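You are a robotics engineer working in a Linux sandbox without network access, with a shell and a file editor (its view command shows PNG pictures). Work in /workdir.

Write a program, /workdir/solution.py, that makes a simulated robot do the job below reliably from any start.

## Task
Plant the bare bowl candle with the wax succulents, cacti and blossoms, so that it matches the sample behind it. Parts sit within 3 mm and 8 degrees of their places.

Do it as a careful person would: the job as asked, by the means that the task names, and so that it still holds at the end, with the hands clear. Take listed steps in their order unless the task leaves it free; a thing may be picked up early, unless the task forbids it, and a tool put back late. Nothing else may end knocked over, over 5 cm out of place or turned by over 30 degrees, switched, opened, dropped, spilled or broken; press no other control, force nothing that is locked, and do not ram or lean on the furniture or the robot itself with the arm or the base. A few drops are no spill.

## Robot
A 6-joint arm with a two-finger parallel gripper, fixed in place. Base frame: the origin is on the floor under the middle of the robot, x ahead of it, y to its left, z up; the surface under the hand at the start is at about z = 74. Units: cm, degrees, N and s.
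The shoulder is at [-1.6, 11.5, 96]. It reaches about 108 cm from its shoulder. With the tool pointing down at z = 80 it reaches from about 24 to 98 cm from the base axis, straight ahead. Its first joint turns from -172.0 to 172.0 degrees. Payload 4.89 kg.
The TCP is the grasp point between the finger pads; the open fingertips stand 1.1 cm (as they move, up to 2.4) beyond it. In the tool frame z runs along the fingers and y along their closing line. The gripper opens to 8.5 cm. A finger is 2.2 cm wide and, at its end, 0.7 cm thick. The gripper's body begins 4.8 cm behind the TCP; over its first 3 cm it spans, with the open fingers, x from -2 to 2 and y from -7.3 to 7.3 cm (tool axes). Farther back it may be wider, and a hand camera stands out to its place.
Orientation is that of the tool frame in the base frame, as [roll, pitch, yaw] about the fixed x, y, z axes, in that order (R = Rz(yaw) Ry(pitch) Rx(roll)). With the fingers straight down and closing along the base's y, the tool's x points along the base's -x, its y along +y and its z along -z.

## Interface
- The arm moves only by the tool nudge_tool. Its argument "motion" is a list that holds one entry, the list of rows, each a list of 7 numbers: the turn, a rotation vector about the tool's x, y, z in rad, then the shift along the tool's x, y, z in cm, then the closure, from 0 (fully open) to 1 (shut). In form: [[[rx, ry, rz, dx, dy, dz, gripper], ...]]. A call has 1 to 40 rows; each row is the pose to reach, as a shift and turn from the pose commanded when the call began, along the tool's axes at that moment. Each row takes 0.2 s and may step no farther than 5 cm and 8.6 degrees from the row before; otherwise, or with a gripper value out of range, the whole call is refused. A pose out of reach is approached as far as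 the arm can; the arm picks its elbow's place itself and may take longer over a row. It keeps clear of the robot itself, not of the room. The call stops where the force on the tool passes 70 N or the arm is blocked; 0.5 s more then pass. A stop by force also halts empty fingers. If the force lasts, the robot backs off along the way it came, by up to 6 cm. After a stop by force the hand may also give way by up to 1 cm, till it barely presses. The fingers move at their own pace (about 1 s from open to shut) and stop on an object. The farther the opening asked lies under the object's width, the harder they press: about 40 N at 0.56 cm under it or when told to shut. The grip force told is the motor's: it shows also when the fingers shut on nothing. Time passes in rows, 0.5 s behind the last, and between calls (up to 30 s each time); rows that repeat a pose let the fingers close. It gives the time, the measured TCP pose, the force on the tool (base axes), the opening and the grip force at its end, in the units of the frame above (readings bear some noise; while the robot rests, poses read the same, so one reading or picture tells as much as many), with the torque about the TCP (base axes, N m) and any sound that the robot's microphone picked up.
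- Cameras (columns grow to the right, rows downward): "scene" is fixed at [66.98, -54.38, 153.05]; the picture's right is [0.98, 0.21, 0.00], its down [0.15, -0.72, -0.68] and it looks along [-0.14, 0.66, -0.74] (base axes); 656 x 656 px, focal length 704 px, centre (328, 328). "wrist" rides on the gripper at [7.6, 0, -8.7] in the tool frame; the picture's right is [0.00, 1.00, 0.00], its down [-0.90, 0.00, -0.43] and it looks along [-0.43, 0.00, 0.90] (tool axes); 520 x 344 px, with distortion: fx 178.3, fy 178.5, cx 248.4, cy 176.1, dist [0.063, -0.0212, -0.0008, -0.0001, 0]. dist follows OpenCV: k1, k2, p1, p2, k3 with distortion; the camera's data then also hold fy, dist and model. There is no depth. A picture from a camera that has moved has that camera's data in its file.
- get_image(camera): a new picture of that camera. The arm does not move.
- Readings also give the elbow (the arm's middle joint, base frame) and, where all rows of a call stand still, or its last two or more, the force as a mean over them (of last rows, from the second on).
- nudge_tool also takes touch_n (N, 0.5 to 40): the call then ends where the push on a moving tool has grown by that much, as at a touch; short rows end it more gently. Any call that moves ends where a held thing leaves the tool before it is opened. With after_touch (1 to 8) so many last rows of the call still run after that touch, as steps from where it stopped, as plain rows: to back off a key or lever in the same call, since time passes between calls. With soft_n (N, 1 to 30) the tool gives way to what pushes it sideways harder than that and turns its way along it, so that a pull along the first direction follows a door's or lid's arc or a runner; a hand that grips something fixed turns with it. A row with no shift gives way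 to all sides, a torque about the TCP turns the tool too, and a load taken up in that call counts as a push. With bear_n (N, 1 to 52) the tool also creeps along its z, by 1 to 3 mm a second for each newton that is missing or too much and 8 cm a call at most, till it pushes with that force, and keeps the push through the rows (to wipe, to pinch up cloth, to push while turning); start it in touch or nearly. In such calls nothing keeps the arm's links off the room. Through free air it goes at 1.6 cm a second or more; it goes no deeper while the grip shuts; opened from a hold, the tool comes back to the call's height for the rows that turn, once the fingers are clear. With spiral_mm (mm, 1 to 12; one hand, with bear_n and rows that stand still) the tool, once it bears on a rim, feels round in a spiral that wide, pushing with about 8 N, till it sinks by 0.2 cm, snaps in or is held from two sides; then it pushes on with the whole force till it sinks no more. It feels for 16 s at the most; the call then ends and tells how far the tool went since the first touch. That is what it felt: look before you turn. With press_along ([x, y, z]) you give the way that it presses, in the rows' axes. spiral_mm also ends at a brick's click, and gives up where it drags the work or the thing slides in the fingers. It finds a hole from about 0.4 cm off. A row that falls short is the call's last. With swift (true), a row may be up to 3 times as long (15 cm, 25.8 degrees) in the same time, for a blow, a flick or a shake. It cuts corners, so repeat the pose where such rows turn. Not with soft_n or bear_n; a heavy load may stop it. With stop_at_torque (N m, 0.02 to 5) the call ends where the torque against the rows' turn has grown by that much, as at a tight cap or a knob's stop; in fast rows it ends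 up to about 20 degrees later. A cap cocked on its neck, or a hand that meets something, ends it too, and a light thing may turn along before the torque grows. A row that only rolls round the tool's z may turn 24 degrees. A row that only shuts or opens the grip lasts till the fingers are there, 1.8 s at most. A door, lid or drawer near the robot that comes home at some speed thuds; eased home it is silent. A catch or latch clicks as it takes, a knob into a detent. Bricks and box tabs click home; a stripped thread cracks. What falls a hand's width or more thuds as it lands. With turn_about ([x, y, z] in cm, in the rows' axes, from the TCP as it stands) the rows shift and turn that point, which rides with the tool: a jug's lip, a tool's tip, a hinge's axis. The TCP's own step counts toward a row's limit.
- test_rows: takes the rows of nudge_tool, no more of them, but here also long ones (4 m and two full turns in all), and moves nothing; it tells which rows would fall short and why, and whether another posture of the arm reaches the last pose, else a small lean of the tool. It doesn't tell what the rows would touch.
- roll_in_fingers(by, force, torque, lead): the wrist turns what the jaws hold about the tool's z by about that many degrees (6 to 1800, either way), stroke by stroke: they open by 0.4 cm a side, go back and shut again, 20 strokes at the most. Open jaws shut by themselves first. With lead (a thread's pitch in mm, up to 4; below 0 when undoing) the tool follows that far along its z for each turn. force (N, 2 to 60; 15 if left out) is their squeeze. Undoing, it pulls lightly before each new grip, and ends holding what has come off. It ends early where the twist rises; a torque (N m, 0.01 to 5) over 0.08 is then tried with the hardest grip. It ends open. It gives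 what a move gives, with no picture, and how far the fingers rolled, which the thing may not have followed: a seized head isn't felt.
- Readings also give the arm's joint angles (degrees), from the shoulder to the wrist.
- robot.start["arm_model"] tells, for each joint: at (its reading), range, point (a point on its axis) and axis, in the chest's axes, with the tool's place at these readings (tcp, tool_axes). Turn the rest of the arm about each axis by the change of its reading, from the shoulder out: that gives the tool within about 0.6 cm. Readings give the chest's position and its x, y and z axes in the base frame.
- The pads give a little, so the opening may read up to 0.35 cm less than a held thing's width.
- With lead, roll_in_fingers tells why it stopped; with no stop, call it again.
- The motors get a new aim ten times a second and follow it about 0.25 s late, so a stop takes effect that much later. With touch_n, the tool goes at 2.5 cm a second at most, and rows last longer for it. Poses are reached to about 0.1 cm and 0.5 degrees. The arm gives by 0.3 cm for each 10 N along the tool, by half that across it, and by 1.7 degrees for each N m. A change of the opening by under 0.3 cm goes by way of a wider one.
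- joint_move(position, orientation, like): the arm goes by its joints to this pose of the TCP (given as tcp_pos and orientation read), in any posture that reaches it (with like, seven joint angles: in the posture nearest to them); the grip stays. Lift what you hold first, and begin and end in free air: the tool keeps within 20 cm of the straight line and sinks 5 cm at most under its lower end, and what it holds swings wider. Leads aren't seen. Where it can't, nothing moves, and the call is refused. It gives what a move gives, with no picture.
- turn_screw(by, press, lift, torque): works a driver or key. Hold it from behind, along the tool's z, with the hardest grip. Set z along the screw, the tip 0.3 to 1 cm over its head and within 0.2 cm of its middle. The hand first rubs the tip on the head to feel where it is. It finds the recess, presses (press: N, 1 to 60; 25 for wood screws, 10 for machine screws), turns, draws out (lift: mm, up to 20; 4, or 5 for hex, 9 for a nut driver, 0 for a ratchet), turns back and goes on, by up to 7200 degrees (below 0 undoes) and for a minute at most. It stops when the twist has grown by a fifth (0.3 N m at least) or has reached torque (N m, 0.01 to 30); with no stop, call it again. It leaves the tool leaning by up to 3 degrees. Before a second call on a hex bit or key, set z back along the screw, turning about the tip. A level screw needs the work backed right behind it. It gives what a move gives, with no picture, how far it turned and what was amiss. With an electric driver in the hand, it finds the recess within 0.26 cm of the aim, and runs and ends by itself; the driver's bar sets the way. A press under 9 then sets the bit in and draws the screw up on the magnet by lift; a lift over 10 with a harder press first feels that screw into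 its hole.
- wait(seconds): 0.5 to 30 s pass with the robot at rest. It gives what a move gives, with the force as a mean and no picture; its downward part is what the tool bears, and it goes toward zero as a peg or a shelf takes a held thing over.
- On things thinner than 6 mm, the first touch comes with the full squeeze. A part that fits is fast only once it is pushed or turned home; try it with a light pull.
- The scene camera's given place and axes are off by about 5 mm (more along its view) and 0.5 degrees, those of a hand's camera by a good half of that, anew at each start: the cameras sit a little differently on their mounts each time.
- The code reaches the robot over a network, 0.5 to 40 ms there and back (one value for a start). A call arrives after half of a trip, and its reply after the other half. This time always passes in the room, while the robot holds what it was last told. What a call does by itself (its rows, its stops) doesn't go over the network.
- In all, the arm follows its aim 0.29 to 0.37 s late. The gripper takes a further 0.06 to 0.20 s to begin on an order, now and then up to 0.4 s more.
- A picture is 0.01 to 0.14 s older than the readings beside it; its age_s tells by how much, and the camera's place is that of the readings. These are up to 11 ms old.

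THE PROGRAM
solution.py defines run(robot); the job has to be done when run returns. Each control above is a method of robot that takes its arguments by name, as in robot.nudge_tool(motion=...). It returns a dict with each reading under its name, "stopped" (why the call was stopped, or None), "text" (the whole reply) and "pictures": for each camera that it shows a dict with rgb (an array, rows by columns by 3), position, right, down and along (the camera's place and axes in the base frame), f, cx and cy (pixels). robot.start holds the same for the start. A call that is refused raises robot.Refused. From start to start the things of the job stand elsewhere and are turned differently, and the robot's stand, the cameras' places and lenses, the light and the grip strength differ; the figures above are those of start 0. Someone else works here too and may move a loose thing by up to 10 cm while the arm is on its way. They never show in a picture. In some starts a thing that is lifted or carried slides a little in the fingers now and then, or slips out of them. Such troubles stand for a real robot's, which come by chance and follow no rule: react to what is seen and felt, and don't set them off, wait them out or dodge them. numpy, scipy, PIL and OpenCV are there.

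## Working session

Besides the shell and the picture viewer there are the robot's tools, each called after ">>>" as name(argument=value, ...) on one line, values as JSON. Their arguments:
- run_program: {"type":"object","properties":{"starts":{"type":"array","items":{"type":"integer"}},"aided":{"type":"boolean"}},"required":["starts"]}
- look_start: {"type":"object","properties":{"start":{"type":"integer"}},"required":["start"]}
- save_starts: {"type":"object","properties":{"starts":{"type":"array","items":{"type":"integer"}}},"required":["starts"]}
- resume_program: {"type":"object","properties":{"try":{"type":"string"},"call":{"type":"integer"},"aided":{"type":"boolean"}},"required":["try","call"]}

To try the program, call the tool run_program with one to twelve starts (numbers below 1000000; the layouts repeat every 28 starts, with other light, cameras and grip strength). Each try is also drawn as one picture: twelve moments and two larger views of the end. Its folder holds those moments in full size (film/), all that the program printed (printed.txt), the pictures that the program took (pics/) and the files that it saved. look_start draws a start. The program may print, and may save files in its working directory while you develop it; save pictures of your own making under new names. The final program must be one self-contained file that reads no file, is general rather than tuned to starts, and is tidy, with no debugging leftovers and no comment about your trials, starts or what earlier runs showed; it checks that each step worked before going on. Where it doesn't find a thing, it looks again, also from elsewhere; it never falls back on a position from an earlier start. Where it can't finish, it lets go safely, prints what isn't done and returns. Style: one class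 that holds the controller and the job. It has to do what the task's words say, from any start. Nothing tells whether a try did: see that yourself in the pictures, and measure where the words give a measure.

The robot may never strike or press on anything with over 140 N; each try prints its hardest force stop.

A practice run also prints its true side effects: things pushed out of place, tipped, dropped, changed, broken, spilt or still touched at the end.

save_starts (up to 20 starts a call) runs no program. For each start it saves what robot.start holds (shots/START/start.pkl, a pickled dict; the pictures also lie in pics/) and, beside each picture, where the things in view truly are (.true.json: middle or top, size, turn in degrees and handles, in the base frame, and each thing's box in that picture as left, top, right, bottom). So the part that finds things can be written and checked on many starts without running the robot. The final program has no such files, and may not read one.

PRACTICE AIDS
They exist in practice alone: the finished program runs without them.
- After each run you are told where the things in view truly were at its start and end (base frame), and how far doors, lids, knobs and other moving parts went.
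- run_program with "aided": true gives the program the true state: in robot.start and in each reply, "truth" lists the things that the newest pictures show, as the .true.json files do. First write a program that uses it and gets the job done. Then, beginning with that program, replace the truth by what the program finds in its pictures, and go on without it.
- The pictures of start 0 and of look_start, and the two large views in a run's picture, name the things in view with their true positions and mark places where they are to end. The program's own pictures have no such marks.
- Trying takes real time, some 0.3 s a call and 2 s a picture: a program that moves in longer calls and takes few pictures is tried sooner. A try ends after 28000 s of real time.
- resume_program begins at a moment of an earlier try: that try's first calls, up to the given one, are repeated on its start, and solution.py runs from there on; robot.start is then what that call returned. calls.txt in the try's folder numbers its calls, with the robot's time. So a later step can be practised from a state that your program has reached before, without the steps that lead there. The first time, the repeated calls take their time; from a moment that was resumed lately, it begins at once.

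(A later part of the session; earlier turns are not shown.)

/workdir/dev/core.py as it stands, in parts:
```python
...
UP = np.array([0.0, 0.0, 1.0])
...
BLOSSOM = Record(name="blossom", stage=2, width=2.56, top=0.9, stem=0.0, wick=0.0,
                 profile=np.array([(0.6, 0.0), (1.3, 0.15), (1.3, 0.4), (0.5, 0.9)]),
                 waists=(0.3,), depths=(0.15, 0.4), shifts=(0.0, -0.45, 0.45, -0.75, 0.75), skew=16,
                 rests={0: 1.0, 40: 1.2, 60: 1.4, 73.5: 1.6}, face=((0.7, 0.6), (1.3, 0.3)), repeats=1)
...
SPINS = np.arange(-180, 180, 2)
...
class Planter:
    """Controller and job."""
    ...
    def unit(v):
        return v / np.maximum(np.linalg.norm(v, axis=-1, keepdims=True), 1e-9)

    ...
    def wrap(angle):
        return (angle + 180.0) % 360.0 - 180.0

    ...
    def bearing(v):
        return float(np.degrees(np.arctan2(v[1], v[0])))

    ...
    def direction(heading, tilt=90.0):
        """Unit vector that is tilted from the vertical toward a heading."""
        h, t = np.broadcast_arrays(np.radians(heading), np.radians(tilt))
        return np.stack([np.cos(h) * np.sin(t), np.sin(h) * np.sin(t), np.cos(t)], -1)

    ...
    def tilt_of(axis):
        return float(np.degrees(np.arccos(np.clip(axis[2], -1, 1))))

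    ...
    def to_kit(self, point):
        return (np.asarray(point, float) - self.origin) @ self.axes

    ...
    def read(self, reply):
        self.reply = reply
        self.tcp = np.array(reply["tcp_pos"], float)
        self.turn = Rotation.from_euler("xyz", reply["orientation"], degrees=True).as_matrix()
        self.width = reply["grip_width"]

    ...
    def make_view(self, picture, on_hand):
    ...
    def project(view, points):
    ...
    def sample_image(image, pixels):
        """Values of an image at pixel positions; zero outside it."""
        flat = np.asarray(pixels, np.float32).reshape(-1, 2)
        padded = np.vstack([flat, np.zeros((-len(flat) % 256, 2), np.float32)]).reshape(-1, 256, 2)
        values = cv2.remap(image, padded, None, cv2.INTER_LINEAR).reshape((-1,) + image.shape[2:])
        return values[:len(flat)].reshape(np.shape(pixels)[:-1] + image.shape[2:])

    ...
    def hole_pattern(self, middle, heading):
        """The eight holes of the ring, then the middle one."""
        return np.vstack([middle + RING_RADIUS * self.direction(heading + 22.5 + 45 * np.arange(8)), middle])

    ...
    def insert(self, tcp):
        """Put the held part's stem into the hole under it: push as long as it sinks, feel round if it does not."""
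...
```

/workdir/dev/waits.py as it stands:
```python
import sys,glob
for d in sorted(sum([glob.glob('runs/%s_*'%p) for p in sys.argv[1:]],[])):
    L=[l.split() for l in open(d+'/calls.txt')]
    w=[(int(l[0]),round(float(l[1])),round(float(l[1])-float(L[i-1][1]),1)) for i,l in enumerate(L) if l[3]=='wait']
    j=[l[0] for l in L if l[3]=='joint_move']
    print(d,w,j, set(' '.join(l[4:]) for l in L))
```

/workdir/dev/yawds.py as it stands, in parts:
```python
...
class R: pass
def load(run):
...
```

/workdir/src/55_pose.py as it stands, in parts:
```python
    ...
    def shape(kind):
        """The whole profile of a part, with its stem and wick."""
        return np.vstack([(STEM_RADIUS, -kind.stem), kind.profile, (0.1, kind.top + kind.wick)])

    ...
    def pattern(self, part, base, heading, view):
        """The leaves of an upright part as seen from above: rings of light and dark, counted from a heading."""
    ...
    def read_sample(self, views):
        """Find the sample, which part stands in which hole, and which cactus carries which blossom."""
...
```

```bash
cd /workdir; cat > /tmp/bl.py <<'E'
import glob,json,numpy as np,cv2,sys
from PIL import Image
sys.path.insert(0,'/workdir/dev')
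from core import *
def views(run):
    out=[]
    for p in sorted(glob.glob(f'/workdir/runs/{run}/pics/*_wrist.png')):
        j=json.load(open(p[:-3]+'json')); j['path']=p; out.append(j)
    return out
P=Planter.__new__(Planter); P.camera_fix=np.zeros(6)
def crop(j,c,R=2.0,n=220):
    j=dict(j); j['rgb']=np.array(Image.open(j['path']).convert('RGB')); v=P.make_view(j,True)
    g=np.linspace(R,-R,n); pts=np.stack([c[0]+g[:,None]+0*g,c[1]+g[None]+0*g[:,None],c[2]+np.zeros((n,n))],-1)
    px=P.project(v,pts).astype(np.float32)
    return cv2.remap(v.rgb,px,None,cv2.INTER_CUBIC)
rows=[]
for run,spots in [('026_start574',[(94.3,-9.2,89.0),(76.3,6,76.7),(67.8,-11.1,85.9)]),('026_start575',[(89.2,5.3,89.0),(71.3,16,76.7),(62.9,-1,85.9)]),('026_start575',[(95.4,3.0,85.8),(55.3,-27,76.7),(69,-3.6,82.7)])]:
    V=views(run); row=[]
    for k,c in enumerate(spots):
        c=np.array(c)
        cand=[j for j in V if np.hypot(*(np.array(j['position'])-c)[:2])<(7 if k==0 else 1.5) and j['position'][2]-c[2]<16]
        cand=sorted(cand,key=lambda j:np.hypot(*(np.array(j['position'])-c)[:2]))[:2] if k==0 else cand[-2:]
        print(run,k,[j['path'][-13:-10] for j in cand])
        ims=[crop(j,c) for j in cand]; ims+= [np.zeros((220,220,3),np.uint8)]*(2-len(ims)); row+=ims
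    rows.append(np.hstack(row))
Image.fromarray(np.vstack(rows)).save('/tmp/bl.png')
E
python3 /tmp/bl.py
```

```text
026_start574 0 ['023', '021']
026_start574 1 ['459']
026_start574 2 ['445', '478']
026_start575 0 ['026', '023']
026_start575 1 ['424']
026_start575 2 ['470', '514']
026_start575 0 []
026_start575 1 ['485']
026_start575 2 ['512', '524']
```

View /tmp/bl.png

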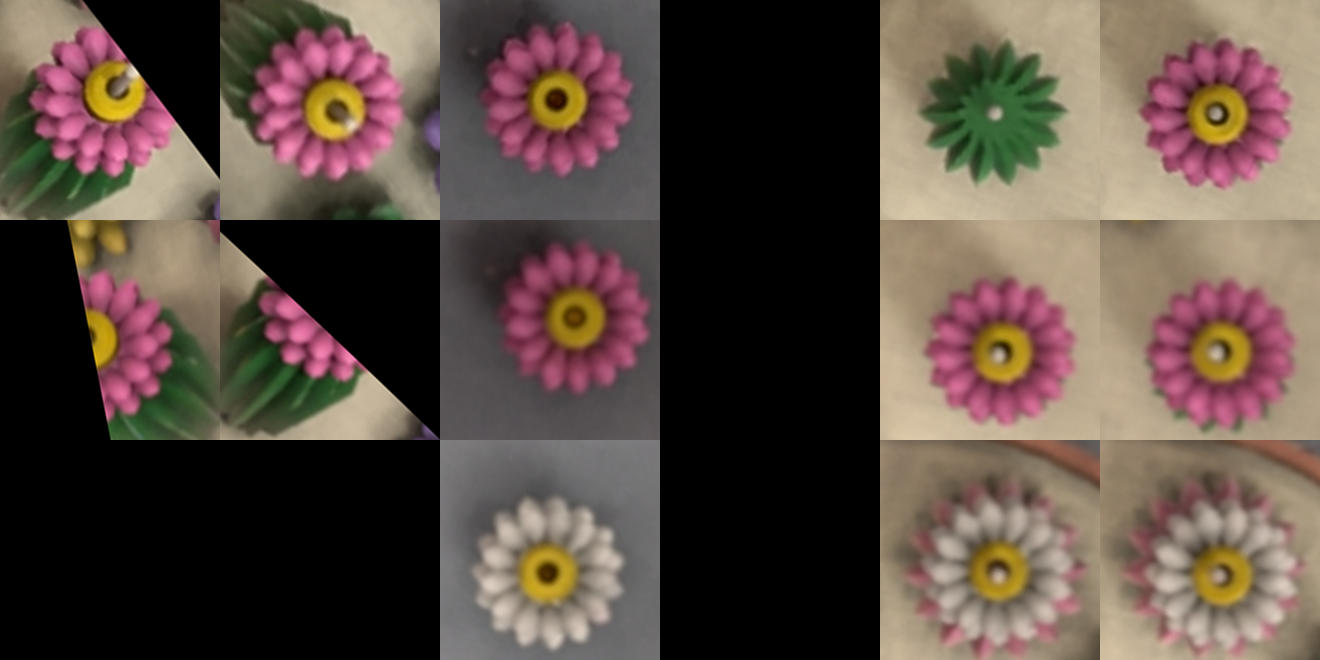

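```bash
cd /workdir; cat dev/yawds.py; tail -22 dev/logrun.py; ls -la runs/02[034]_*/log.pkl runs/019_*/log.pkl | awk '{print $5,$9}' | tr '\n' ' '; cat dev/top_views.py; nproc
```

```text
"""dataset for the turn of parts about their own axes"""
import sys,pickle,json,glob; sys.path.insert(0,'/workdir/dev')
from core import *
from PIL import Image
class R: pass
def load(run):
    L=pickle.load(open(f'/workdir/runs/{run}/log.pkl','rb'))
    r=R(); r.start=pickle.load(open('/workdir/shots/0/start.pkl','rb')); s=Planter(r)
    s.origin,s.axes,s.camera_fix,s.gains=L['origin'],L['axes'],L['fix'],L['gains']
    pics=[p for p in sorted(glob.glob(f'/workdir/runs/{run}/pics/*.png')) if '/000_' not in p]
    assert len(pics)==len(L['views']),(len(pics),len(L['views']))
    byn={v['n']:p for v,p in zip(L['views'],pics)}
    V=[]
    for v in L['views']:
        v=Record(**v); v.maps=None; v.blobs={}
        v.rgb=np.array(Image.open(byn[v.n]).convert('RGB')) if v.n in byn else (cv2.imdecode(v.rgb,1) if v.rgb.ndim<3 else v.rgb)
        if v.on_hand: s.fix_view(v,s.camera_fix); V.append(v)
    return s,V,L
        return o
    def watch(self, part):
        t = self.robot.t; v = super().watch(part); self.L('  WATCHED %.0f' % (self.robot.t - t), v is not None and r2(v), self.err(part)); return v
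    def track_bowl(self):
        super().track_bowl(); self.L('  BOWL', r2(self.bowl_shift), round(self.bowl_twist, 1))
    def arm_fault(self, part, plan): pass
    def yaw_err(self, part, spin=0):
        t = self.robot.truth.get(part.name); n = part.kind.repeats
        return t and round(self.wrap((t['yaw'] + 90 + spin - self.bearing(self.axes[:, 0])) * n) / n)
    def spin_of(self, part, view):
        spin = super().spin_of(part, view); self.L('  SPIN', part.name, spin, 'err', self.yaw_err(part, spin), r2(view.place - part.base)); return spin
    def finish(self):
        super().finish(); self.L('YAWS', [self.yaw_err(p) for p in self.parts], 'TILTS', [self.robot.truth.get(p.name, {}).get('tilt') for p in self.parts])

def run(robot):
    spy = Spy(robot); s = globals().get('Faulty', Dev)(spy)
    try:
        s.run()
    except Exception:
        spy.log(traceback.format_exc()); print(traceback.format_exc()[-300:])
    for v in s.views: v['rgb'] = cv2.imencode('.webp', v['rgb'], [cv2.IMWRITE_WEBP_QUALITY, 101])[1] if len(s.views) < 150 else cv2.imencode('.jpg', v['rgb'], [cv2.IMWRITE_JPEG_QUALITY, 98, cv2.IMWRITE_JPEG_SAMPLING_FACTOR, cv2.IMWRITE_JPEG_SAMPLING_FACTOR_444])[1]
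    pickle.dump(dict(views=s.views, trace=spy.trace, truth=spy.truth, origin=s.origin, axes=s.axes, fix=s.camera_fix, gains=s.gains, sample=s.sample and vars(s.sample)), open('log.pkl', 'wb'))
19758472 runs/019_start400/log.pkl 19167440 runs/019_start401/log.pkl 17510502 runs/019_start402/log.pkl 21871216 runs/019_start403/log.pkl 18265639 runs/019_start404/log.pkl 19361607 runs/019_start405/log.pkl 20181916 runs/019_start406/log.pkl 18872292 runs/019_start407/log.pkl 17935275 runs/019_start408/log.pkl 18377136 runs/019_start409/log.pkl 20125032 runs/019_start410/log.pkl 17521589 runs/019_start411/log.pkl 21806461 runs/020_start420/log.pkl 21095061 runs/020_start421/log.pkl 14431584 runs/020_start423/log.pkl 17332727 runs/020_start424/log.pkl 19593269 runs/020_start426/log.pkl 17197678 runs/020_start427/log.pkl 16071063 runs/020_start440/log.pkl 23166706 runs/020_start441/log.pkl 16809111 runs/020_start442/log.pkl 20072914 runs/020_start443/log.pkl 17348234 runs/020_start445/log.pkl 21147636 runs/020_start446/log.pkl 13571839 runs/023_start504/log.pkl 22161813 runs/023_start506/log.pkl 15017472 runs/023_start507/log.pkl 21311642 runs/023_start510/log.pkl 19662391 runs/023_start512/log.pkl 21019105 runs/023_start515/log.pkl 21323571 runs/023_start518/log.pkl 22260993 runs/023_start521/log.pkl 14323181 runs/023_start524/log.pkl 13421983 runs/023_start525/log.pkl 21267660 runs/023_start528/log.pkl 15072230 runs/023_start530/log.pkl 22638719 runs/024_start539/log.pkl 17621763 runs/024_start541/log.pkl 16144995 runs/024_start544/log.pkl 19453622 runs/024_start545/log.pkl 15360995 runs/024_start546/log.pkl 15727540 runs/024_start547/log.pkl 12942010 runs/024_start548/log.pkl 15224713 runs/024_start549/log.pkl 15428558 runs/024_start552/log.pkl 14371586 runs/024_start555/log.pkl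 13699786 runs/024_start557/log.pkl 15588835 runs/024_start558/log.pkl 
class Faulty(Dev):
    """Takes extra pictures from straight above the sample and the upright parts."""
    def study_sample(self):
        views = super().study_sample(); m = self.sample.middle
        for a in (45, 135, 225, 315):
            at = m + 5 * self.direction(self.sample.heading + a) + 16 * UP
            v = self.look_from(at, self.homeward(m) + 140, -10); self.L('TOP sample', r2(self.to_kit(v.place) - self.to_kit(m)), self.reply['joint angles'])
        return views
    def find(self, part):
        ok = super().find(part)
        if ok and part.axis[2] == 1 and not self.in_place(part):
            at = part.base + (part.kind.top + 12) * UP
            v = self.look_from(at, self.homeward(at)); self.L('TOP', part.name, r2(self.to_kit(part.base)), r2(v.place - part.base))
        return ok
2
```

```bash
cd /workdir; cat > dev/blds.py <<'E'
"""compact dataset: sample views and top views of blossoms with their true turn"""
import sys; sys.path.insert(0,'/workdir/dev')
from yawds import *
D=[]
for d in sorted(sum([glob.glob('/workdir/runs/%s_*'%p) for p in sys.argv[2:]],[])):
    run=d.split('/')[-1]
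    try: s,V,L=load(run)
    except Exception as e: print(run,e); continue
    s.sample=Record(**L['sample'])
    near=[v for v in V if v.n<32 and np.hypot(*(v.place-s.sample.middle)[:2])<22 and v.place[2]-s.sample.middle[2]<30]
    tops=[]
    for v in V:
        for nm in ('pink blossom','white blossom'):
            t=v.truth.get(nm)
            if t and t['tilt']<3 and not v.held and v.width>8 and v.n>32:
                o=v.place-t['centre']
                if np.hypot(*o[:2])<1.5 and 11<o[2]<14.6: tops.append((nm,t,v))
    for v in V: v.truth=None
    D.append(dict(run=run,origin=s.origin,axes=s.axes,gains=s.gains,sample=s.sample,near=near,tops=tops))
    print(run,[np.round(s.to_kit(v.place)-s.to_kit(s.sample.middle)).astype(int).tolist() for v in near[-5:]],len(tops),flush=True)
pickle.dump(D,open(sys.argv[1],'wb'))
E
time python3 dev/blds.py /tmp/blds.pkl 020 023 024
```

```text
020_start420 [[-13, 4, 23], [4, 3, 21], [-4, 4, 17], [-4, -3, 21], [4, -4, 21]] 1
020_start421 [[-11, 6, 23], [3, 4, 20], [-4, 4, 16], [-4, -3, 20], [4, -4, 20]] 2
020_start423 [[-13, 14, 24], [3, 3, 20], [-4, 3, 17], [-4, -4, 21], [3, -4, 21]] 2
020_start424 [[-14, 4, 24], [3, 3, 21], [-4, 4, 16], [-3, -4, 21], [3, -3, 21]] 1
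020_start426 [[-13, 17, 24], [3, 4, 20], [-4, 3, 17], [-3, -4, 21], [4, -3, 21]] 2
020_start427 [[-13, 17, 24], [4, 3, 21], [-3, 4, 17], [-3, -3, 21], [4, -4, 21]] 2
020_start440 [[-14, 0, 24], [4, 3, 21], [-3, 4, 17], [-3, -3, 21], [4, -4, 21]] 2
020_start441 [[-12, 17, 24], [4, 3, 21], [-3, 4, 17], [-4, -3, 21], [4, -4, 21]] 2
020_start442 [[-13, 11, 24], [2, 4, 20], [-4, 3, 17], [-3, -4, 21], [2, -3, 21]] 2
020_start443 [[-15, 10, 24], [-1, 3, 19], [-3, 3, 17], [-4, -4, 21], [0, -4, 21]] 2
020_start445 [[-13, 8, 24], [3, 3, 21], [-3, 4, 17], [-4, -3, 21], [3, -4, 21]] 2
020_start446 [[-13, 14, 24], [4, 4, 21], [-3, 4, 17], [-3, -4, 21], [4, -3, 21]] 2
023_start504 [[-13, 4, 24], [4, 3, 21], [-3, 3, 17], [-4, -3, 21], [4, -4, 21]] 3
023_start506 [[-12, 11, 24], [2, 3, 20], [-4, 3, 17], [-3, -4, 21], [0, -3, 21]] 3
023_start507 [[-13, 14, 24], [4, 3, 20], [-4, 4, 17], [-4, -3, 21], [3, -4, 21]] 3
023_start510 [[-13, 17, 24], [3, 3, 20], [-4, 3, 17], [-3, -4, 22], [4, -3, 21]] 3
023_start512 [[-11, 9, 24], [4, 3, 21], [-4, 4, 17], [-4, -3, 21], [3, -4, 21]] 2
023_start515 [[-12, 13, 24], [4, 3, 21], [-3, 4, 17], [-4, -3, 21], [3, -4, 21]] 3
023_start518 [[-14, 10, 24], [4, 4, 20], [-3, 3, 17], [-3, -3, 22], [4, -3, 21]] 3
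023_start521 [[-12, 3, 23], [3, 4, 19], [-4, 3, 16], [-3, -4, 20], [3, -3, 20]] 4
023_start524 [[-14, 0, 23], [3, 3, 21], [-4, 3, 17], [-4, -4, 20], [3, -4, 20]] 4
023_start525 [[-12, 16, 24], [4, 3, 21], [-3, 3, 17], [-4, -4, 21], [4, -4, 21]] 3
023_start528 [[-13, 1, 24], [4, 3, 21], [-3, 3, 17], [-4, -3, 21], [3, -4, 21]] 6
023_start530 [[-14, 14, 24], [4, 3, 21], [-4, 3, 17], [-3, -4, 21], [4, -4, 21]] 4
024_start539 [[-13, -4, 23], [-13, 17, 23], [4, 3, 21], [-4, 3, 17], [-4, -4, 16]] 4
024_start541 [[-13, -10, 23], [-13, 12, 23], [4, 4, 20], [-4, 4, 15], [-4, -4, 16]] 7
024_start544 [[-13, -14, 23], [-13, 8, 24], [3, 4, 21], [-3, 4, 17], [-3, -4, 16]] 4
024_start545 [[-12, -15, 24], [-13, 7, 25], [0, 4, 29], [-4, 3, 17], [-3, -4, 17]] 6
024_start546 [[-13, 10, 24], [3, 4, 20], [-4, 4, 17], [-3, -4, 16], [3, -3, 21]] 5
024_start547 [[-13, -16, 25], [-13, 6, 24], [3, 4, 22], [-4, 3, 16], [-3, -4, 18]] 4
024_start548 [[-13, 12, 24], [1, 4, 19], [-3, 4, 17], [-4, -4, 21], [-2, -2, 21]] 4
024_start549 [[-13, 3, 24], [3, 4, 20], [-4, 3, 17], [-3, -4, 21], [3, -3, 21]] 5
024_start552 [[-14, 1, 24], [4, 3, 21], [-4, 3, 17], [-3, -4, 17], [3, -4, 21]] 6
024_start555 [[-15, 10, 24], [-1, 3, 19], [-3, 4, 17], [-3, -3, 21], [0, -4, 21]] 4
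024_start557 [[-13, 8, 23], [3, 3, 20], [-3, 4, 17], [-4, -3, 21], [3, -4, 21]] 5
024_start558 [[-13, -8, 24], [-13, 14, 24], [3, 3, 21], [-4, 4, 17], [-3, -4, 17]] 6
real	0m47.735s
user	0m35.946s
sys	0m2.774s
```

```bash
cd /workdir; cat > dev/t_ref.py <<'E'
import sys; sys.path.insert(0,'/workdir/dev')
from yawds import *
D=pickle.load(open(sys.argv[1] if len(sys.argv)>1 else '/tmp/blds.pkl','rb'))
r=R(); r.start=pickle.load(open('/workdir/shots/0/start.pkl','rb'))
def make(d):
    s=Planter(r); s.origin,s.axes,s.gains=d['origin'],d['axes'],d['gains']; s.sample=d['sample']
    assert s.read_sample([v for v in d['near'] if v.n<=15] ) or True
    s.sample=d['sample']; return s
def base_of(s,p):
    holes=s.hole_pattern(s.sample.middle,s.sample.heading); return holes[p.carrier.hole]+p.carrier.kind.top*UP
def framed(s,v,p,b):
    px=s.project(v,b+1.5*s.direction(np.arange(0,360,30))+0.3*UP); h,w=v.rgb.shape[:2]
    return ((px>0)&(px<[w-1,h-1])).all()
def fits(s,p,ref,base,v,heading):
    bases=base+0.06*np.mgrid[-5:6,-5:6,0:1].reshape(3,-1).T
    seen=np.fft.rfft([s.pattern(p,b,heading,v) for b in bases])
    return np.fft.fftshift(np.fft.irfft((np.fft.rfft(ref)*seen.conj()).sum(1)).max(0))
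def margin(s,f,true):
    e=np.abs(s.wrap(SPINS-true)); return f[e<6].max(), f[e<6].max()-f[e>10].max(), s.wrap(SPINS[f.argmax()]-true)
if __name__=='__main__':
  res={}
  for d in D:
    s=make(d)
    for p in s.parts[-2:]:
        b=base_of(s,p); V=[v for v in d['near'] if v.n>15]
        steep=lambda v:s.unit(v.place-b)[2]
        v0=max(V,key=steep); F=[v for v in V if framed(s,v,p,b)] or V; v1=max(F,key=steep)
        refs=dict(now=s.pattern(p,b,s.sample.heading,v0),framed=s.pattern(p,b,s.sample.heading,v1))
        refs['mean']=sum(s.pattern(p,b,s.sample.heading,v) for v in F); refs['mean']/=np.linalg.norm(refs['mean'])
        line=[]
        for nm,t,v in d['tops']:
            if nm!=p.name: continue
            true=s.wrap(s.bearing(s.axes[:,0])-90-t['yaw']); base=np.array(t['centre'])-0.42*UP
            for k,ref in refs.items():
                m=margin(s,fits(s,p,ref,base,v,s.bearing(s.axes[:,0])),true); res.setdefault((p.name,k),[]).append(m)
                if k!='now': line.append('%s %.2f %+.2f'%(k[0],*m[:2]))
        print(d['run'],p.name[:5],'cut' if v0 is not v1 else '   ',len(F),'obl %.0f'%np.degrees(np.arccos(steep(v1))),' | '.join(line[:4]),flush=True)
  for k,m in res.items():
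    m=np.array(m); print(k,len(m),'corr %.2f margin %.3f right %.2f worst'%(m[:,0].mean(),m[:,1].mean(),(m[:,1]>0).mean()),np.sort(m[:,1])[:5].round(2))
E
time python3 dev/t_ref.py 2>&1 | tail -45
```

```text
023_start512 white     3 obl 9 f 0.82 +0.03 | m 0.84 +0.01
023_start515 pink      3 obl 19 f 0.45 -0.06 | m 0.75 +0.01 | f 0.50 -0.02 | m 0.81 +0.06
023_start515 white     3 obl 9 f 0.80 +0.07 | m 0.83 +0.05
023_start518 pink      3 obl 17 f 0.74 +0.02 | m 0.83 +0.08 | f 0.77 +0.04 | m 0.82 +0.05
023_start518 white     3 obl 8 f 0.84 +0.06 | m 0.86 +0.08
023_start521 pink      3 obl 17 f 0.68 +0.03 | m 0.83 +0.05 | f 0.65 +0.01 | m 0.77 +0.05
023_start521 white     3 obl 12 f 0.81 +0.04 | m 0.76 +0.02 | f 0.76 +0.00 | m 0.74 +0.03
023_start524 pink      3 obl 18 f 0.85 +0.09 | m 0.84 +0.04 | f 0.80 +0.05 | m 0.79 +0.04
023_start524 white     3 obl 10 f 0.82 +0.08 | m 0.83 +0.04 | f 0.83 +0.07 | m 0.80 +0.05
023_start525 pink      3 obl 17 f 0.82 +0.06 | m 0.79 +0.04 | f 0.75 +0.01 | m 0.77 +0.07
023_start525 white     3 obl 8 f 0.83 +0.04 | m 0.84 +0.06
023_start528 pink      3 obl 19 f 0.79 +0.07 | m 0.80 +0.07 | f 0.76 +0.03 | m 0.78 +0.02
023_start528 white     3 obl 9 f 0.81 +0.05 | m 0.79 -0.00 | f 0.79 +0.02 | m 0.79 +0.04
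023_start530 pink      3 obl 17 f 0.79 +0.05 | m 0.75 +0.03 | f 0.79 +0.02 | m 0.74 -0.01
023_start530 white     3 obl 9 f 0.75 -0.00 | m 0.81 +0.06 | f 0.78 +0.02 | m 0.78 +0.03
024_start539 pink      1 obl 18 f 0.79 +0.05 | m 0.79 +0.05 | f 0.81 +0.03 | m 0.81 +0.03
024_start539 white     2 obl 20 f 0.78 +0.03 | m 0.69 -0.01 | f 0.79 +0.05 | m 0.61 -0.06
024_start541 pink      1 obl 21 f 0.81 +0.12 | m 0.81 +0.12 | f 0.72 +0.04 | m 0.72 +0.04
024_start541 white     2 obl 22 f 0.77 +0.01 | m 0.61 -0.07 | f 0.74 +0.01 | m 0.59 -0.05
024_start544 pink      1 obl 19 f 0.79 +0.07 | m 0.79 +0.07 | f 0.78 +0.06 | m 0.78 +0.06
024_start544 white     2 obl 21 f 0.73 +0.02 | m 0.63 +0.07 | f 0.75 +0.04 | m 0.57 +0.00
024_start545 pink      1 obl 9 f 0.57 -0.00 | m 0.57 -0.00 | f 0.59 +0.03 | m 0.59 +0.03
024_start545 white     2 obl 18 f 0.66 -0.02 | m 0.64 -0.01 | f 0.63 -0.02 | m 0.65 +0.02
024_start546 pink      2 obl 18 f 0.66 +0.01 | m 0.76 +0.03 | f 0.67 +0.02 | m 0.73 +0.03
024_start546 white     3 obl 10 f 0.83 +0.03 | m 0.78 +0.04 | f 0.78 -0.04 | m 0.72 -0.04
024_start547 pink      1 obl 17 f 0.79 +0.06 | m 0.79 +0.06 | f 0.79 +0.03 | m 0.79 +0.03
024_start547 white     2 obl 20 f 0.77 -0.00 | m 0.68 -0.01 | f 0.77 +0.07 | m 0.63 +0.01
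024_start548 pink      3 obl 11 f 0.82 +0.06 | m 0.81 +0.02 | f 0.82 +0.10 | m 0.84 +0.07
024_start548 white     2 obl 23 f 0.73 -0.00 | m 0.70 -0.02 | f 0.67 -0.06 | m 0.62 -0.07
024_start549 pink      3 obl 16 f 0.70 +0.03 | m 0.83 +0.05 | f 0.74 +0.09 | m 0.80 +0.05
024_start549 white     3 obl 12 f 0.78 +0.04 | m 0.80 +0.03 | f 0.76 +0.02 | m 0.78 +0.04
024_start552 pink      2 obl 18 f 0.79 +0.09 | m 0.67 +0.03 | f 0.78 -0.02 | m 0.66 -0.02
024_start552 white     3 obl 9 f 0.83 +0.10 | m 0.76 +0.03 | f 0.77 +0.04 | m 0.74 +0.05
024_start555 pink      3 obl 12 f 0.84 +0.09 | m 0.86 +0.10 | f 0.83 +0.05 | m 0.83 +0.06
024_start555 white     2 obl 19 f 0.76 +0.02 | m 0.74 +0.01 | f 0.75 -0.01 | m 0.74 -0.02
024_start557 pink      3 obl 17 f 0.81 +0.06 | m 0.76 -0.00 | f 0.84 +0.10 | m 0.78 +0.02
024_start557 white     3 obl 9 f 0.81 +0.05 | m 0.78 +0.03 | f 0.76 -0.05 | m 0.78 +0.02
024_start558 pink      1 obl 17 f 0.80 +0.05 | m 0.80 +0.05 | f 0.82 +0.08 | m 0.82 +0.08
024_start558 white     2 obl 19 f 0.77 -0.03 | m 0.57 -0.08 | f 0.78 -0.02 | m 0.57 -0.06
('white blossom', 'now') 57 corr 0.78 margin 0.025 right 0.75 worst [-0.06 -0.05 -0.05 -0.05 -0.04]
('white blossom', 'framed') 57 corr 0.78 margin 0.025 right 0.75 worst [-0.06 -0.05 -0.05 -0.05 -0.04]
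('white blossom', 'mean') 57 corr 0.74 margin 0.015 right 0.67 worst [-0.08 -0.07 -0.07 -0.07 -0.06]
('pink blossom', 'now') 66 corr 0.75 margin 0.039 right 0.88 worst [-0.09 -0.06 -0.02 -0.02 -0.02]
('pink blossom', 'framed') 66 corr 0.75 margin 0.039 right 0.88 worst [-0.09 -0.06 -0.02 -0.02 -0.02]
('pink blossom', 'mean') 66 corr 0.78 margin 0.043 right 0.89 worst [-0.02 -0.01 -0.01 -0.01 -0.  ]
real	0m32.440s
user	0m31.038s
sys	0m2.224s
```

```bash
cd /workdir; cat > /tmp/bl2.py <<'E'
exec(open('/tmp/bl.py').read().split('rows=[]')[0])
for run,c in [('026_start574',(94.3,-9.2,88.5)),('026_start575',(89.2,5.3,88.5)),('026_start575',(95.4,3.0,85.3))]:
    c=np.array(c); print(run,c)
    for j in views(run)[:14]:
        o=np.array(j['position'])-c
        if np.hypot(*o[:2])<14:
            j=dict(j); j['rgb']=np.zeros((344,520,3),np.uint8); v=P.make_view(j,True)
            px=P.project(v,c+1.3*P.direction(np.arange(0,360,30))+0.3*UP)
            print('  ',j['path'][-13:-10],o.round(1),'obl %.1f'%P.tilt_of(P.unit(o)),'in frame %.2f'%((px>0)&(px<[519,343])).all(1).mean())
E
python3 /tmp/bl2.py; python3 dev/t_ref.py 2>&1 | grep -c cut
```

```text
026_start574 [94.3 -9.2 88.5]
   021 [ 3.3  3.7 13.2] obl 20.6 in frame 1.00
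   023 [-3.4  3.5 11.1] obl 23.7 in frame 0.75
   026 [-3.6 -3.6  9.6] obl 27.9 in frame 0.42
   031 [ 3.7 -3.4 14.7] obl 18.6 in frame 1.00
026_start575 [89.2  5.3 88.5]
   021 [ 3.5  3.4 14.8] obl 18.4 in frame 1.00
   023 [-3.4  3.4  9.5] obl 26.8 in frame 0.50
   026 [-3.1 -3.6 10.8] obl 23.8 in frame 0.67
   028 [-0.4 -3.2 24.8] obl 7.5 in frame 1.00
026_start575 [95.4  3.  85.3]
   021 [-2.7  5.7 18. ] obl 19.4 in frame 1.00
   023 [-9.6  5.7 12.7] obl 41.3 in frame 0.00
   026 [-9.3 -1.3 14. ] obl 33.9 in frame 1.00
   028 [-6.6 -0.9 28. ] obl 13.4 in frame 1.00
0
```

```bash
cd /workdir; cat > /tmp/sp.py <<'E'
import sys; sys.argv=sys.argv[:1]; sys.path.insert(0,'/workdir/dev')
from t_ref import *
def hub(s,v,base):
    # centre by the yellow hub
    g=0.04*np.mgrid[-22:23,-22:23,0:1].reshape(3,-1).T
    rgb=s.sample_image(v.rgb.astype(np.float32)*s.gains.astype(np.float32),s.project(v,base+g+0.75*UP))
    y=(np.minimum(rgb[:,0],rgb[:,1])-rgb[:,2])/rgb.sum(1)>0.12
    return base+g[y].mean(0)
rs=np.arange(0.6,1.46,0.07); zs=np.interp(rs,(0.7,1.3),(0.6,0.3))
out={}
for d in D:
    s=make(d)
    for nm,t,v in d['tops']:
        base=hub(s,v,np.array(t['centre'])-0.42*UP)
        pts=base+rs[:,None,None]*s.direction(t['yaw']+90+SPINS+180)+zs[:,None,None]*UP
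        rgb=s.sample_image(v.rgb.astype(np.float32),s.project(v,pts))
        tone=np.log(rgb.mean(-1)+10) if nm[0]=='w' else np.log(rgb[...,0]+10)
        out.setdefault(nm,[]).append(np.fft.rfft(tone)/90)
for nm,F in out.items():
    F=np.array(F); A=np.abs(F).mean(0); C=np.abs(F.mean(0))
    print(nm,len(F)); print('  r  ',' '.join('%3d'%k for k in range(8,36)))
    for r_,a,c in zip(rs,A,C): print('%.2f '%r_,' '.join('%3d'%(1000*x) for x in a[8:36]))
E
python3 /tmp/sp.py
```

```text
white blossom 57
  r     8   9  10  11  12  13  14  15  16  17  18  19  20  21  22  23  24  25  26  27  28  29  30  31  32  33  34  35
0.60   22  27  22  27  69  75  16  14  13  12   9   9   8   6   7   6   7  10   5   4   3   3   3   2   2   2   2   2
0.67   17  17  15  17  58 109  27   9  11  12   7   6   8   6   6   5   6  11  16   6   3   3   4   2   2   3   2   2
0.74   17  11  10  11  55 106  34   8   6   8   6   5   5   6   4   4   6  12  20   8   3   2   3   2   2   2   3   2
0.81   14   9   8   8  52  89  33   7   5   4   5   4   3   4   3   3   6  13  16   9   4   1   2   1   1   1   2   1
0.88    9   9   7   8  48  80  34   6   3   4   3   3   3   2   2   3   6  12  12   9   2   1   1   1   1   1   1   1
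0.95    7   8   8   9  47  93  36   5   4   5   4   3   3   3   2   3   5  13  12  10   2   2   2   1   1   1   1   1
1.02    9   8   9   9  54 127  32   8   7   7   6   5   4   4   4   5   4  16  19   7   4   4   3   2   2   2   2   2
1.09   11   9  13  17  61 147  20  24  14   9   6   6   6   6   4   7   7  14  15   6  12   7   5   3   3   3   3   2
1.16   11  10  12  14  51 135  16  73  20  18   6   7   6   6   5   7   6   6  16  10  28   8  17   4   7   3   3   3
1.23   12  10  12  16  25  80  28 173  27  22   8   8   7   7   6   6   7   8  24   9  28   9  37   7   7   4   3   3
1.30   13  12  15  14  16  25  31 241  24  18  11   9   8   7   6   8   7   6   9   8  10   7  18  11   7   4   3   3
1.37   11  11  13   9  17  22  24 160  21  16   9   8   7   6   6   8   6   6   6   7   9   8  39   8   5   3   3   3
1.44    9   8   9   9  14  27  22  31  16   9   6   5   5   5   5   5   4   6   7   6   9   9  18   7   5   3   2   2
pink blossom 66
  r     8   9  10  11  12  13  14  15  16  17  18  19  20  21  22  23  24  25  26  27  28  29  30  31  32  33  34  35
0.60   20  25  13  23  62  62  12   9   9   7   6   5   4   5   7   3   4   7   4   3   2   2   2   1   2   2   2   2
0.67   15  16  10  16  55  95  18   8   7   7   5   5   4   4   5   3   5   8  12   3   2   2   2   2   2   2   2   1
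0.74   15  12   8  11  52  90  29   7   4   6   5   3   3   4   3   3   5   8  13   5   2   1   2   1   1   1   1   1
0.81   12  10   6   7  52  78  32   6   3   3   4   3   3   3   3   2   5   9  10   6   2   1   1   1   1   1   1   1
0.88    9   9   7   6  51  74  35   7   3   3   2   2   3   2   2   2   5   9   8   7   2   1   1   1   1   1   1   0
0.95    8   8   7   7  51  90  38   6   3   4   3   2   2   2   2   2   4  11   8   8   2   1   1   1   1   1   1   0
1.02    8   7   8  10  57 121  33   8   7   5   4   3   3   3   3   3   4  14  13   4   3   4   2   1   1   1   1   1
1.09    9   9  12  14  64 140  21  26  17   7   5   4   4   4   4   5   5  15  12   6   8   8   3   2   2   2   2   2
1.16    9  11  12  12  59 125  18  60  31  12   7   5   5   5   4   5   5   7   6   8  15  11   8   4   3   2   2   2
1.23   11  12  13  12  37  77  27  97  48  18   9   7   6   5   6   6   5   6  12   7  18  12  18   7   5   3   3   2
1.30   11  13  12  12  20  37  34 122  41  19  13   7   7   7   6   6   5   5   7   7  14  15  14  10   5   3   2   2
1.37    8  10   8   9  12  22  27 102  22  15  11   6   5   5   4   5   4   3   3   4   7  10  14   9   3   3   2   2
1.44    7   6   6   5   6   9  12  45  13   8   5   3   3   3   3   5   2   3   2   2   4   4   9   4   2   2   2   1
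```

```bash
cd /workdir; cat >> /tmp/sp.py <<'E'
print()
for nm,F in out.items():
    F=np.array(F); k=np.arange(F.shape[2])
    ref=F.mean(0)
    for it in range(3):
        th=np.angle((F[:,1:8,13]*ref[1:8,13].conj()).sum(1))/13
        G=F*np.exp(-1j*k*th[:,None,None]); ref=G.mean(0)
    print(nm,'th sd',np.degrees(th).std())
    for r_,c in zip(rs,np.abs(ref)): print('%.2f '%r_,' '.join('%3d'%(1000*x) for x in c[8:36]))
    for h,sl in ((15,slice(9,12)),(12,slice(1,9)),(14,slice(1,8)),(16,slice(8,12))):
        ph=np.degrees(np.angle((G[:,sl,h]*ref[sl,h].conj()).sum(1))); print(h,'phase sd %.1f'%ph.std(),np.sort(ph).round()[[0,1,2,3,-4,-3,-2,-1]])
E
python3 /tmp/sp.py | tail -37
```

```text
white blossom th sd 0.29705900166598415
0.60    3  10   2  18  58  75   7   1   5   3   2   1   1   1   4   1   4   7   4   0   0   1   0   0   0   0   0   0
0.67    3   5   1   8  51 109  22   0   5   2   0   1   0   0   2   0   4   8  16   4   1   1   1   0   0   0   0   0
0.74    5   3   2   4  49 106  28   2   2   2   1   0   0   1   1   1   4  10  19   6   1   0   0   0   0   0   0   0
0.81    5   2   2   3  47  89  29   2   0   1   1   0   0   1   1   1   5  11  16   7   1   0   0   0   0   0   0   0
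0.88    2   2   2   4  43  80  30   1   0   1   0   0   0   0   1   1   5  10  11   8   1   0   0   0   0   0   0   0
0.95    0   2   2   5  42  93  32   1   0   2   1   0   0   0   0   1   4  11  12   9   0   0   0   0   0   0   0   0
1.02    1   1   5   5  47 127  28   4   4   2   2   0   1   1   1   3   3  14  19   6   2   3   1   0   0   0   0   0
1.09    1   3   8  15  53 147  16  23  11   4   1   2   2   0   1   4   6  12  14   2  11   5   3   1   2   1   0   1
1.16    2   1   6  11  45 135   6  73  17  15   2   3   1   0   2   3   1   2  15   8  28   6  16   1   6   0   1   1
1.23    1   2   3  12  22  79  17 173  23  20   2   2   1   1   1   0   0   5  23   6  27   4  37   2   6   2   0   0
1.30    2   3   6   8   6  21  21 241  14  14   6   4   1   2   2   1   2   1   7   0   7   3  17   8   5   1   0   0
1.37    4   3   5   2   2  15  16 160   8  10   4   3   0   1   1   1   1   2   1   1   2   1  39   5   0   0   0   0
1.44    4   2   1   1   2  18  11  26  11   2   0   1   0   0   1   2   1   3   3   0   3   4  16   3   2   1   0   0
15 phase sd 3.6 [-8. -8. -7. -5.  6.  6.  7.  7.]
12 phase sd 32.6 [-29. -21. -18. -15.  12.  13. 169. 170.]
14 phase sd 32.6 [-163. -162.  -22.  -21.   20.   24.   29.   42.]
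16 phase sd 40.0 [-173. -122. -120. -111.   43.   45.   51.   67.]
pink blossom th sd 0.32773180204987273
0.60    1  13   2  18  60  62   7   1   4   2   0   2   0   1   4   0   3   6   3   2   0   0   0   0   0   0   0   0
0.67    3   6   1  12  53  95  17   2   3   3   0   0   0   0   3   1   4   7  12   1   0   1   0   0   0   0   0   0
0.74    3   4   1   7  51  90  27   3   1   3   1   0   0   0   1   2   4   7  13   4   0   0   0   0   0   0   0   0
0.81    2   4   1   3  51  78  31   3   1   1   1   0   0   0   1   1   4   8  10   6   0   0   0   0   0   0   0   0
0.88    3   4   0   2  50  74  34   4   0   1   0   0   0   0   0   1   4   9   8   7   1   0   0   0   0   0   0   0
0.95    3   3   1   4  50  90  37   3   0   0   0   0   0   0   0   1   3  10   8   7   0   0   0   0   0   0   0   0
1.02    2   1   4   7  55 121  31   4   5   1   1   0   1   0   1   2   3  14  13   3   2   3   0   0   0   0   0   0
1.09    1   2   9  11  63 140  18  25  16   3   2   0   1   0   1   3   4  14  11   4   8   7   1   1   0   0   0   1
1.16    1   3   7   8  57 125   8  60  30   7   2   0   0   0   1   2   2   5   4   6  14   9   2   1   0   0   0   1
1.23    1   2   4   4  35  76   4  95  45  14   3   1   1   1   0   2   3   2  10   2  15   6   1   1   2   2   1   0
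1.30    0   2   3   3  17  35   6 106  35  15  10   2   2   2   0   2   3   1   4   0  11   6   0   8   2   2   0   0
1.37    1   3   1   2  10  19   6  86   7   9   9   3   2   2   0   1   0   1   1   1   2   1   1   8   0   1   0   0
1.44    2   1   1   0   3   6   3  43   8   1   2   0   1   1   0   1   0   0   0   0   0   0   3   0   0   1   0   0
15 phase sd 66.0 [-175. -173. -162. -161.   99.  120.  154.  170.]
12 phase sd 10.9 [-37. -16. -14. -12.  11.  18.  40.  45.]
14 phase sd 14.9 [-63. -47. -31. -21.  22.  27.  32.  37.]
16 phase sd 24.7 [-96. -59. -49. -44.  31.  35.  58.  66.]
```

```bash
cd /workdir; cat > /tmp/sp2.py <<'E'
import sys; sys.argv=sys.argv[:1]; sys.path.insert(0,'/workdir/dev')
from t_ref import *
G=0.06*np.mgrid[-5:6,-5:6,0:1].reshape(3,-1).T
def spec(s,p,b,h,v): return np.fft.rfft([s.pattern(p,x,h,v) for x in b+G])[...,[13,15]]
data=[]
for face in [((0.7,0.6),(1.3,0.3)),((0.7,0.6),(1.4,0.25))]:
  BLOSSOM.face=face; data=[]
  for d in D:
    s=make(d)
    for p in s.parts[-2:]:
        b=base_of(s,p); V=[v for v in d['near'] if v.n>15]
        refs=[(spec(s,p,b,s.sample.heading,v),s.unit(v.place-b)[2],np.linalg.norm(v.place-b),framed(s,v,p,b)) for v in V]
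        tops=[(spec(s,p,np.array(t['centre'])-0.42*UP,s.bearing(s.axes[:,0]),v),s.wrap(s.bearing(s.axes[:,0])-90-t['yaw'])) for nm,t,v in d['tops'] if nm==p.name]
        data.append((d['run'],p.name,refs,tops))
  pickle.dump(data,open('/tmp/sp2_%.1f.pkl'%face[1][0],'wb'))
E
time python3 /tmp/sp2.py; cat > /tmp/sp3.py <<'E'
import pickle,numpy as np
def en(S): return (np.abs(S)**2).sum((-1,-2))
def best(S): return S[en(S).argmax()]
wrap=lambda a:(a+180)%360-180
for f in ('1.3','1.4'):
  data=pickle.load(open('/tmp/sp2_%s.pkl'%f,'rb'))
  for how in ('steep','energy','sum','sumE'):
    for nm in ('pink blossom','white blossom'):
        ph=[];a=[]
        for run,n,refs,tops in data:
            if n!=nm: continue
            B=[best(r[0]) for r in refs]
            ref={'steep':B[np.argmax([r[1] for r in refs])],'energy':B[np.argmax([en(b) for b in B])],'sum':sum(B),'sumE':sum(b*en(b) for b in B)}[how]
            for S,true in tops:
                c=(ref*best(S).conj()).sum(0)*np.exp(1j*np.radians(true)*np.array([13,15]))
                e=np.degrees(np.angle(c)); ph.append(wrap(e[1]-e[0]*15/13)); a.append(e[0]/13)
        ph=np.array(ph); print(f,how,nm,'angle sd %.2f'%np.std(a),'vernier mean %.1f sd %.1f'%(ph.mean(),ph.std()),'bad',(abs(ph)>13.85).sum(),len(ph),np.sort(abs(ph))[-4:].round())
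E
python3 /tmp/sp3.py
```

```text
1.3 steep pink blossom angle sd 1.21 vernier mean 7.5 sd 18.0 bad 20 66 [42. 44. 46. 55.]
1.3 steep white blossom angle sd 0.38 vernier mean 3.8 sd 15.2 bad 18 57 [33. 33. 36. 38.]
1.3 energy pink blossom angle sd 1.13 vernier mean 5.2 sd 16.0 bad 19 66 [36. 41. 42. 55.]
1.3 energy white blossom angle sd 0.39 vernier mean 6.3 sd 15.9 bad 21 57 [33. 35. 36. 38.]
1.3 sum pink blossom angle sd 3.99 vernier mean 9.9 sd 47.4 bad 37 66 [150. 150. 160. 163.]
1.3 sum white blossom angle sd 0.41 vernier mean 8.6 sd 6.0 bad 11 57 [19. 20. 22. 26.]
1.3 sumE pink blossom angle sd 1.40 vernier mean 7.3 sd 20.3 bad 20 66 [59. 64. 66. 81.]
1.3 sumE white blossom angle sd 0.37 vernier mean 8.6 sd 6.3 bad 9 57 [19. 19. 24. 27.]
1.4 steep pink blossom angle sd 0.74 vernier mean 0.4 sd 9.4 bad 6 66 [19. 21. 32. 40.]
1.4 steep white blossom angle sd 0.37 vernier mean 1.8 sd 13.2 bad 16 57 [27. 27. 29. 32.]
1.4 energy pink blossom angle sd 0.88 vernier mean 4.6 sd 11.5 bad 14 66 [29. 31. 33. 33.]
1.4 energy white blossom angle sd 0.37 vernier mean 2.2 sd 13.3 bad 16 57 [27. 29. 32. 35.]
1.4 sum pink blossom angle sd 3.41 vernier mean 14.9 sd 45.1 bad 10 66 [160. 172. 174. 178.]
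1.4 sum white blossom angle sd 0.44 vernier mean 7.1 sd 6.1 bad 8 57 [19. 20. 23. 23.]
1.4 sumE pink blossom angle sd 0.66 vernier mean 0.5 sd 8.1 bad 7 66 [18. 20. 23. 28.]
1.4 sumE white blossom angle sd 0.37 vernier mean 7.3 sd 5.8 bad 9 57 [18. 21. 22. 23.]
real	1m8.000s
user	1m5.901s
sys	0m3.615s
```

```bash
cd /workdir; cat > /tmp/sp4.py <<'E'
import pickle,numpy as np
def en(S): return (np.abs(S)**2).sum((-1,-2))
def best(S): return S[en(S).argmax()]
wrap=lambda a:(a+180)%360-180
for f in ('1.3','1.4'):
  data=pickle.load(open('/tmp/sp2_%s.pkl'%f,'rb'))
  for nm in ('pink blossom','white blossom'):
    ph=[]
    for run,n,refs,tops in data:
        if n!=nm or len(tops)<2: continue
        S0,t0=tops[-1]
        for S,true in tops[:-1]:
            c=(best(S0)*best(S).conj()).sum(0)*np.exp(1j*np.radians(true-t0)*np.array([13,15]))
            e=np.degrees(np.angle(c)); ph.append(wrap(e[1]-e[0]*15/13))
    ph=np.array(ph); print(f,nm,'top-top mean %.1f sd %.1f'%(ph.mean(),ph.std()),'bad',(abs(ph)>13.85).sum(),len(ph),np.sort(abs(ph))[-4:].round())
    rows=[]
    for run,n,refs,tops in data:
        if n!=nm: continue
        for S0,cz,dist,fr in refs:
            if not fr or not tops: continue
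            S,true=tops[0]
            c=(best(S0)*best(S).conj()).sum(0)*np.exp(1j*np.radians(true)*np.array([13,15]))
            e=np.degrees(np.angle(c)); rows.append((np.degrees(np.arccos(cz)),wrap(e[1]-e[0]*15/13)))
    rows=np.array(rows)
    for lo,hi in ((0,11),(11,16),(16,20),(20,25),(25,40)):
        k=(rows[:,0]>=lo)&(rows[:,0]<hi)
        if k.any(): print('    obl',lo,hi,k.sum(),'mean %.1f sd %.1f'%(rows[k,1].mean(),rows[k,1].std()))
E
python3 /tmp/sp4.py
```

```text
1.3 pink blossom top-top mean -2.9 sd 6.5 bad 0 32 [11. 11. 11. 11.]
    obl 0 11 1 mean -6.5 sd 0.0
    obl 11 16 9 mean -3.3 sd 4.7
    obl 16 20 70 mean 1.1 sd 15.8
    obl 20 25 8 mean 12.3 sd 19.9
1.3 white blossom top-top mean 1.4 sd 6.2 bad 0 21 [ 9. 10. 11. 13.]
    obl 0 11 22 mean -5.9 sd 6.7
    obl 11 16 4 mean -2.2 sd 6.2
    obl 16 20 16 mean 21.4 sd 12.6
    obl 20 25 21 mean 24.8 sd 12.9
    obl 25 40 36 mean 9.9 sd 11.0
1.4 pink blossom top-top mean -2.5 sd 5.9 bad 0 32 [10. 10. 11. 11.]
    obl 0 11 1 mean -6.8 sd 0.0
    obl 11 16 9 mean -2.0 sd 4.5
    obl 16 20 70 mean -0.0 sd 12.9
    obl 20 25 8 mean 5.7 sd 11.4
1.4 white blossom top-top mean -0.9 sd 7.0 bad 0 21 [10. 12. 12. 14.]
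    obl 0 11 22 mean -7.3 sd 5.2
    obl 11 16 4 mean -3.3 sd 6.0
    obl 16 20 16 mean 15.5 sd 10.8
    obl 20 25 21 mean 19.5 sd 11.0
    obl 25 40 36 mean 9.1 sd 8.1
```

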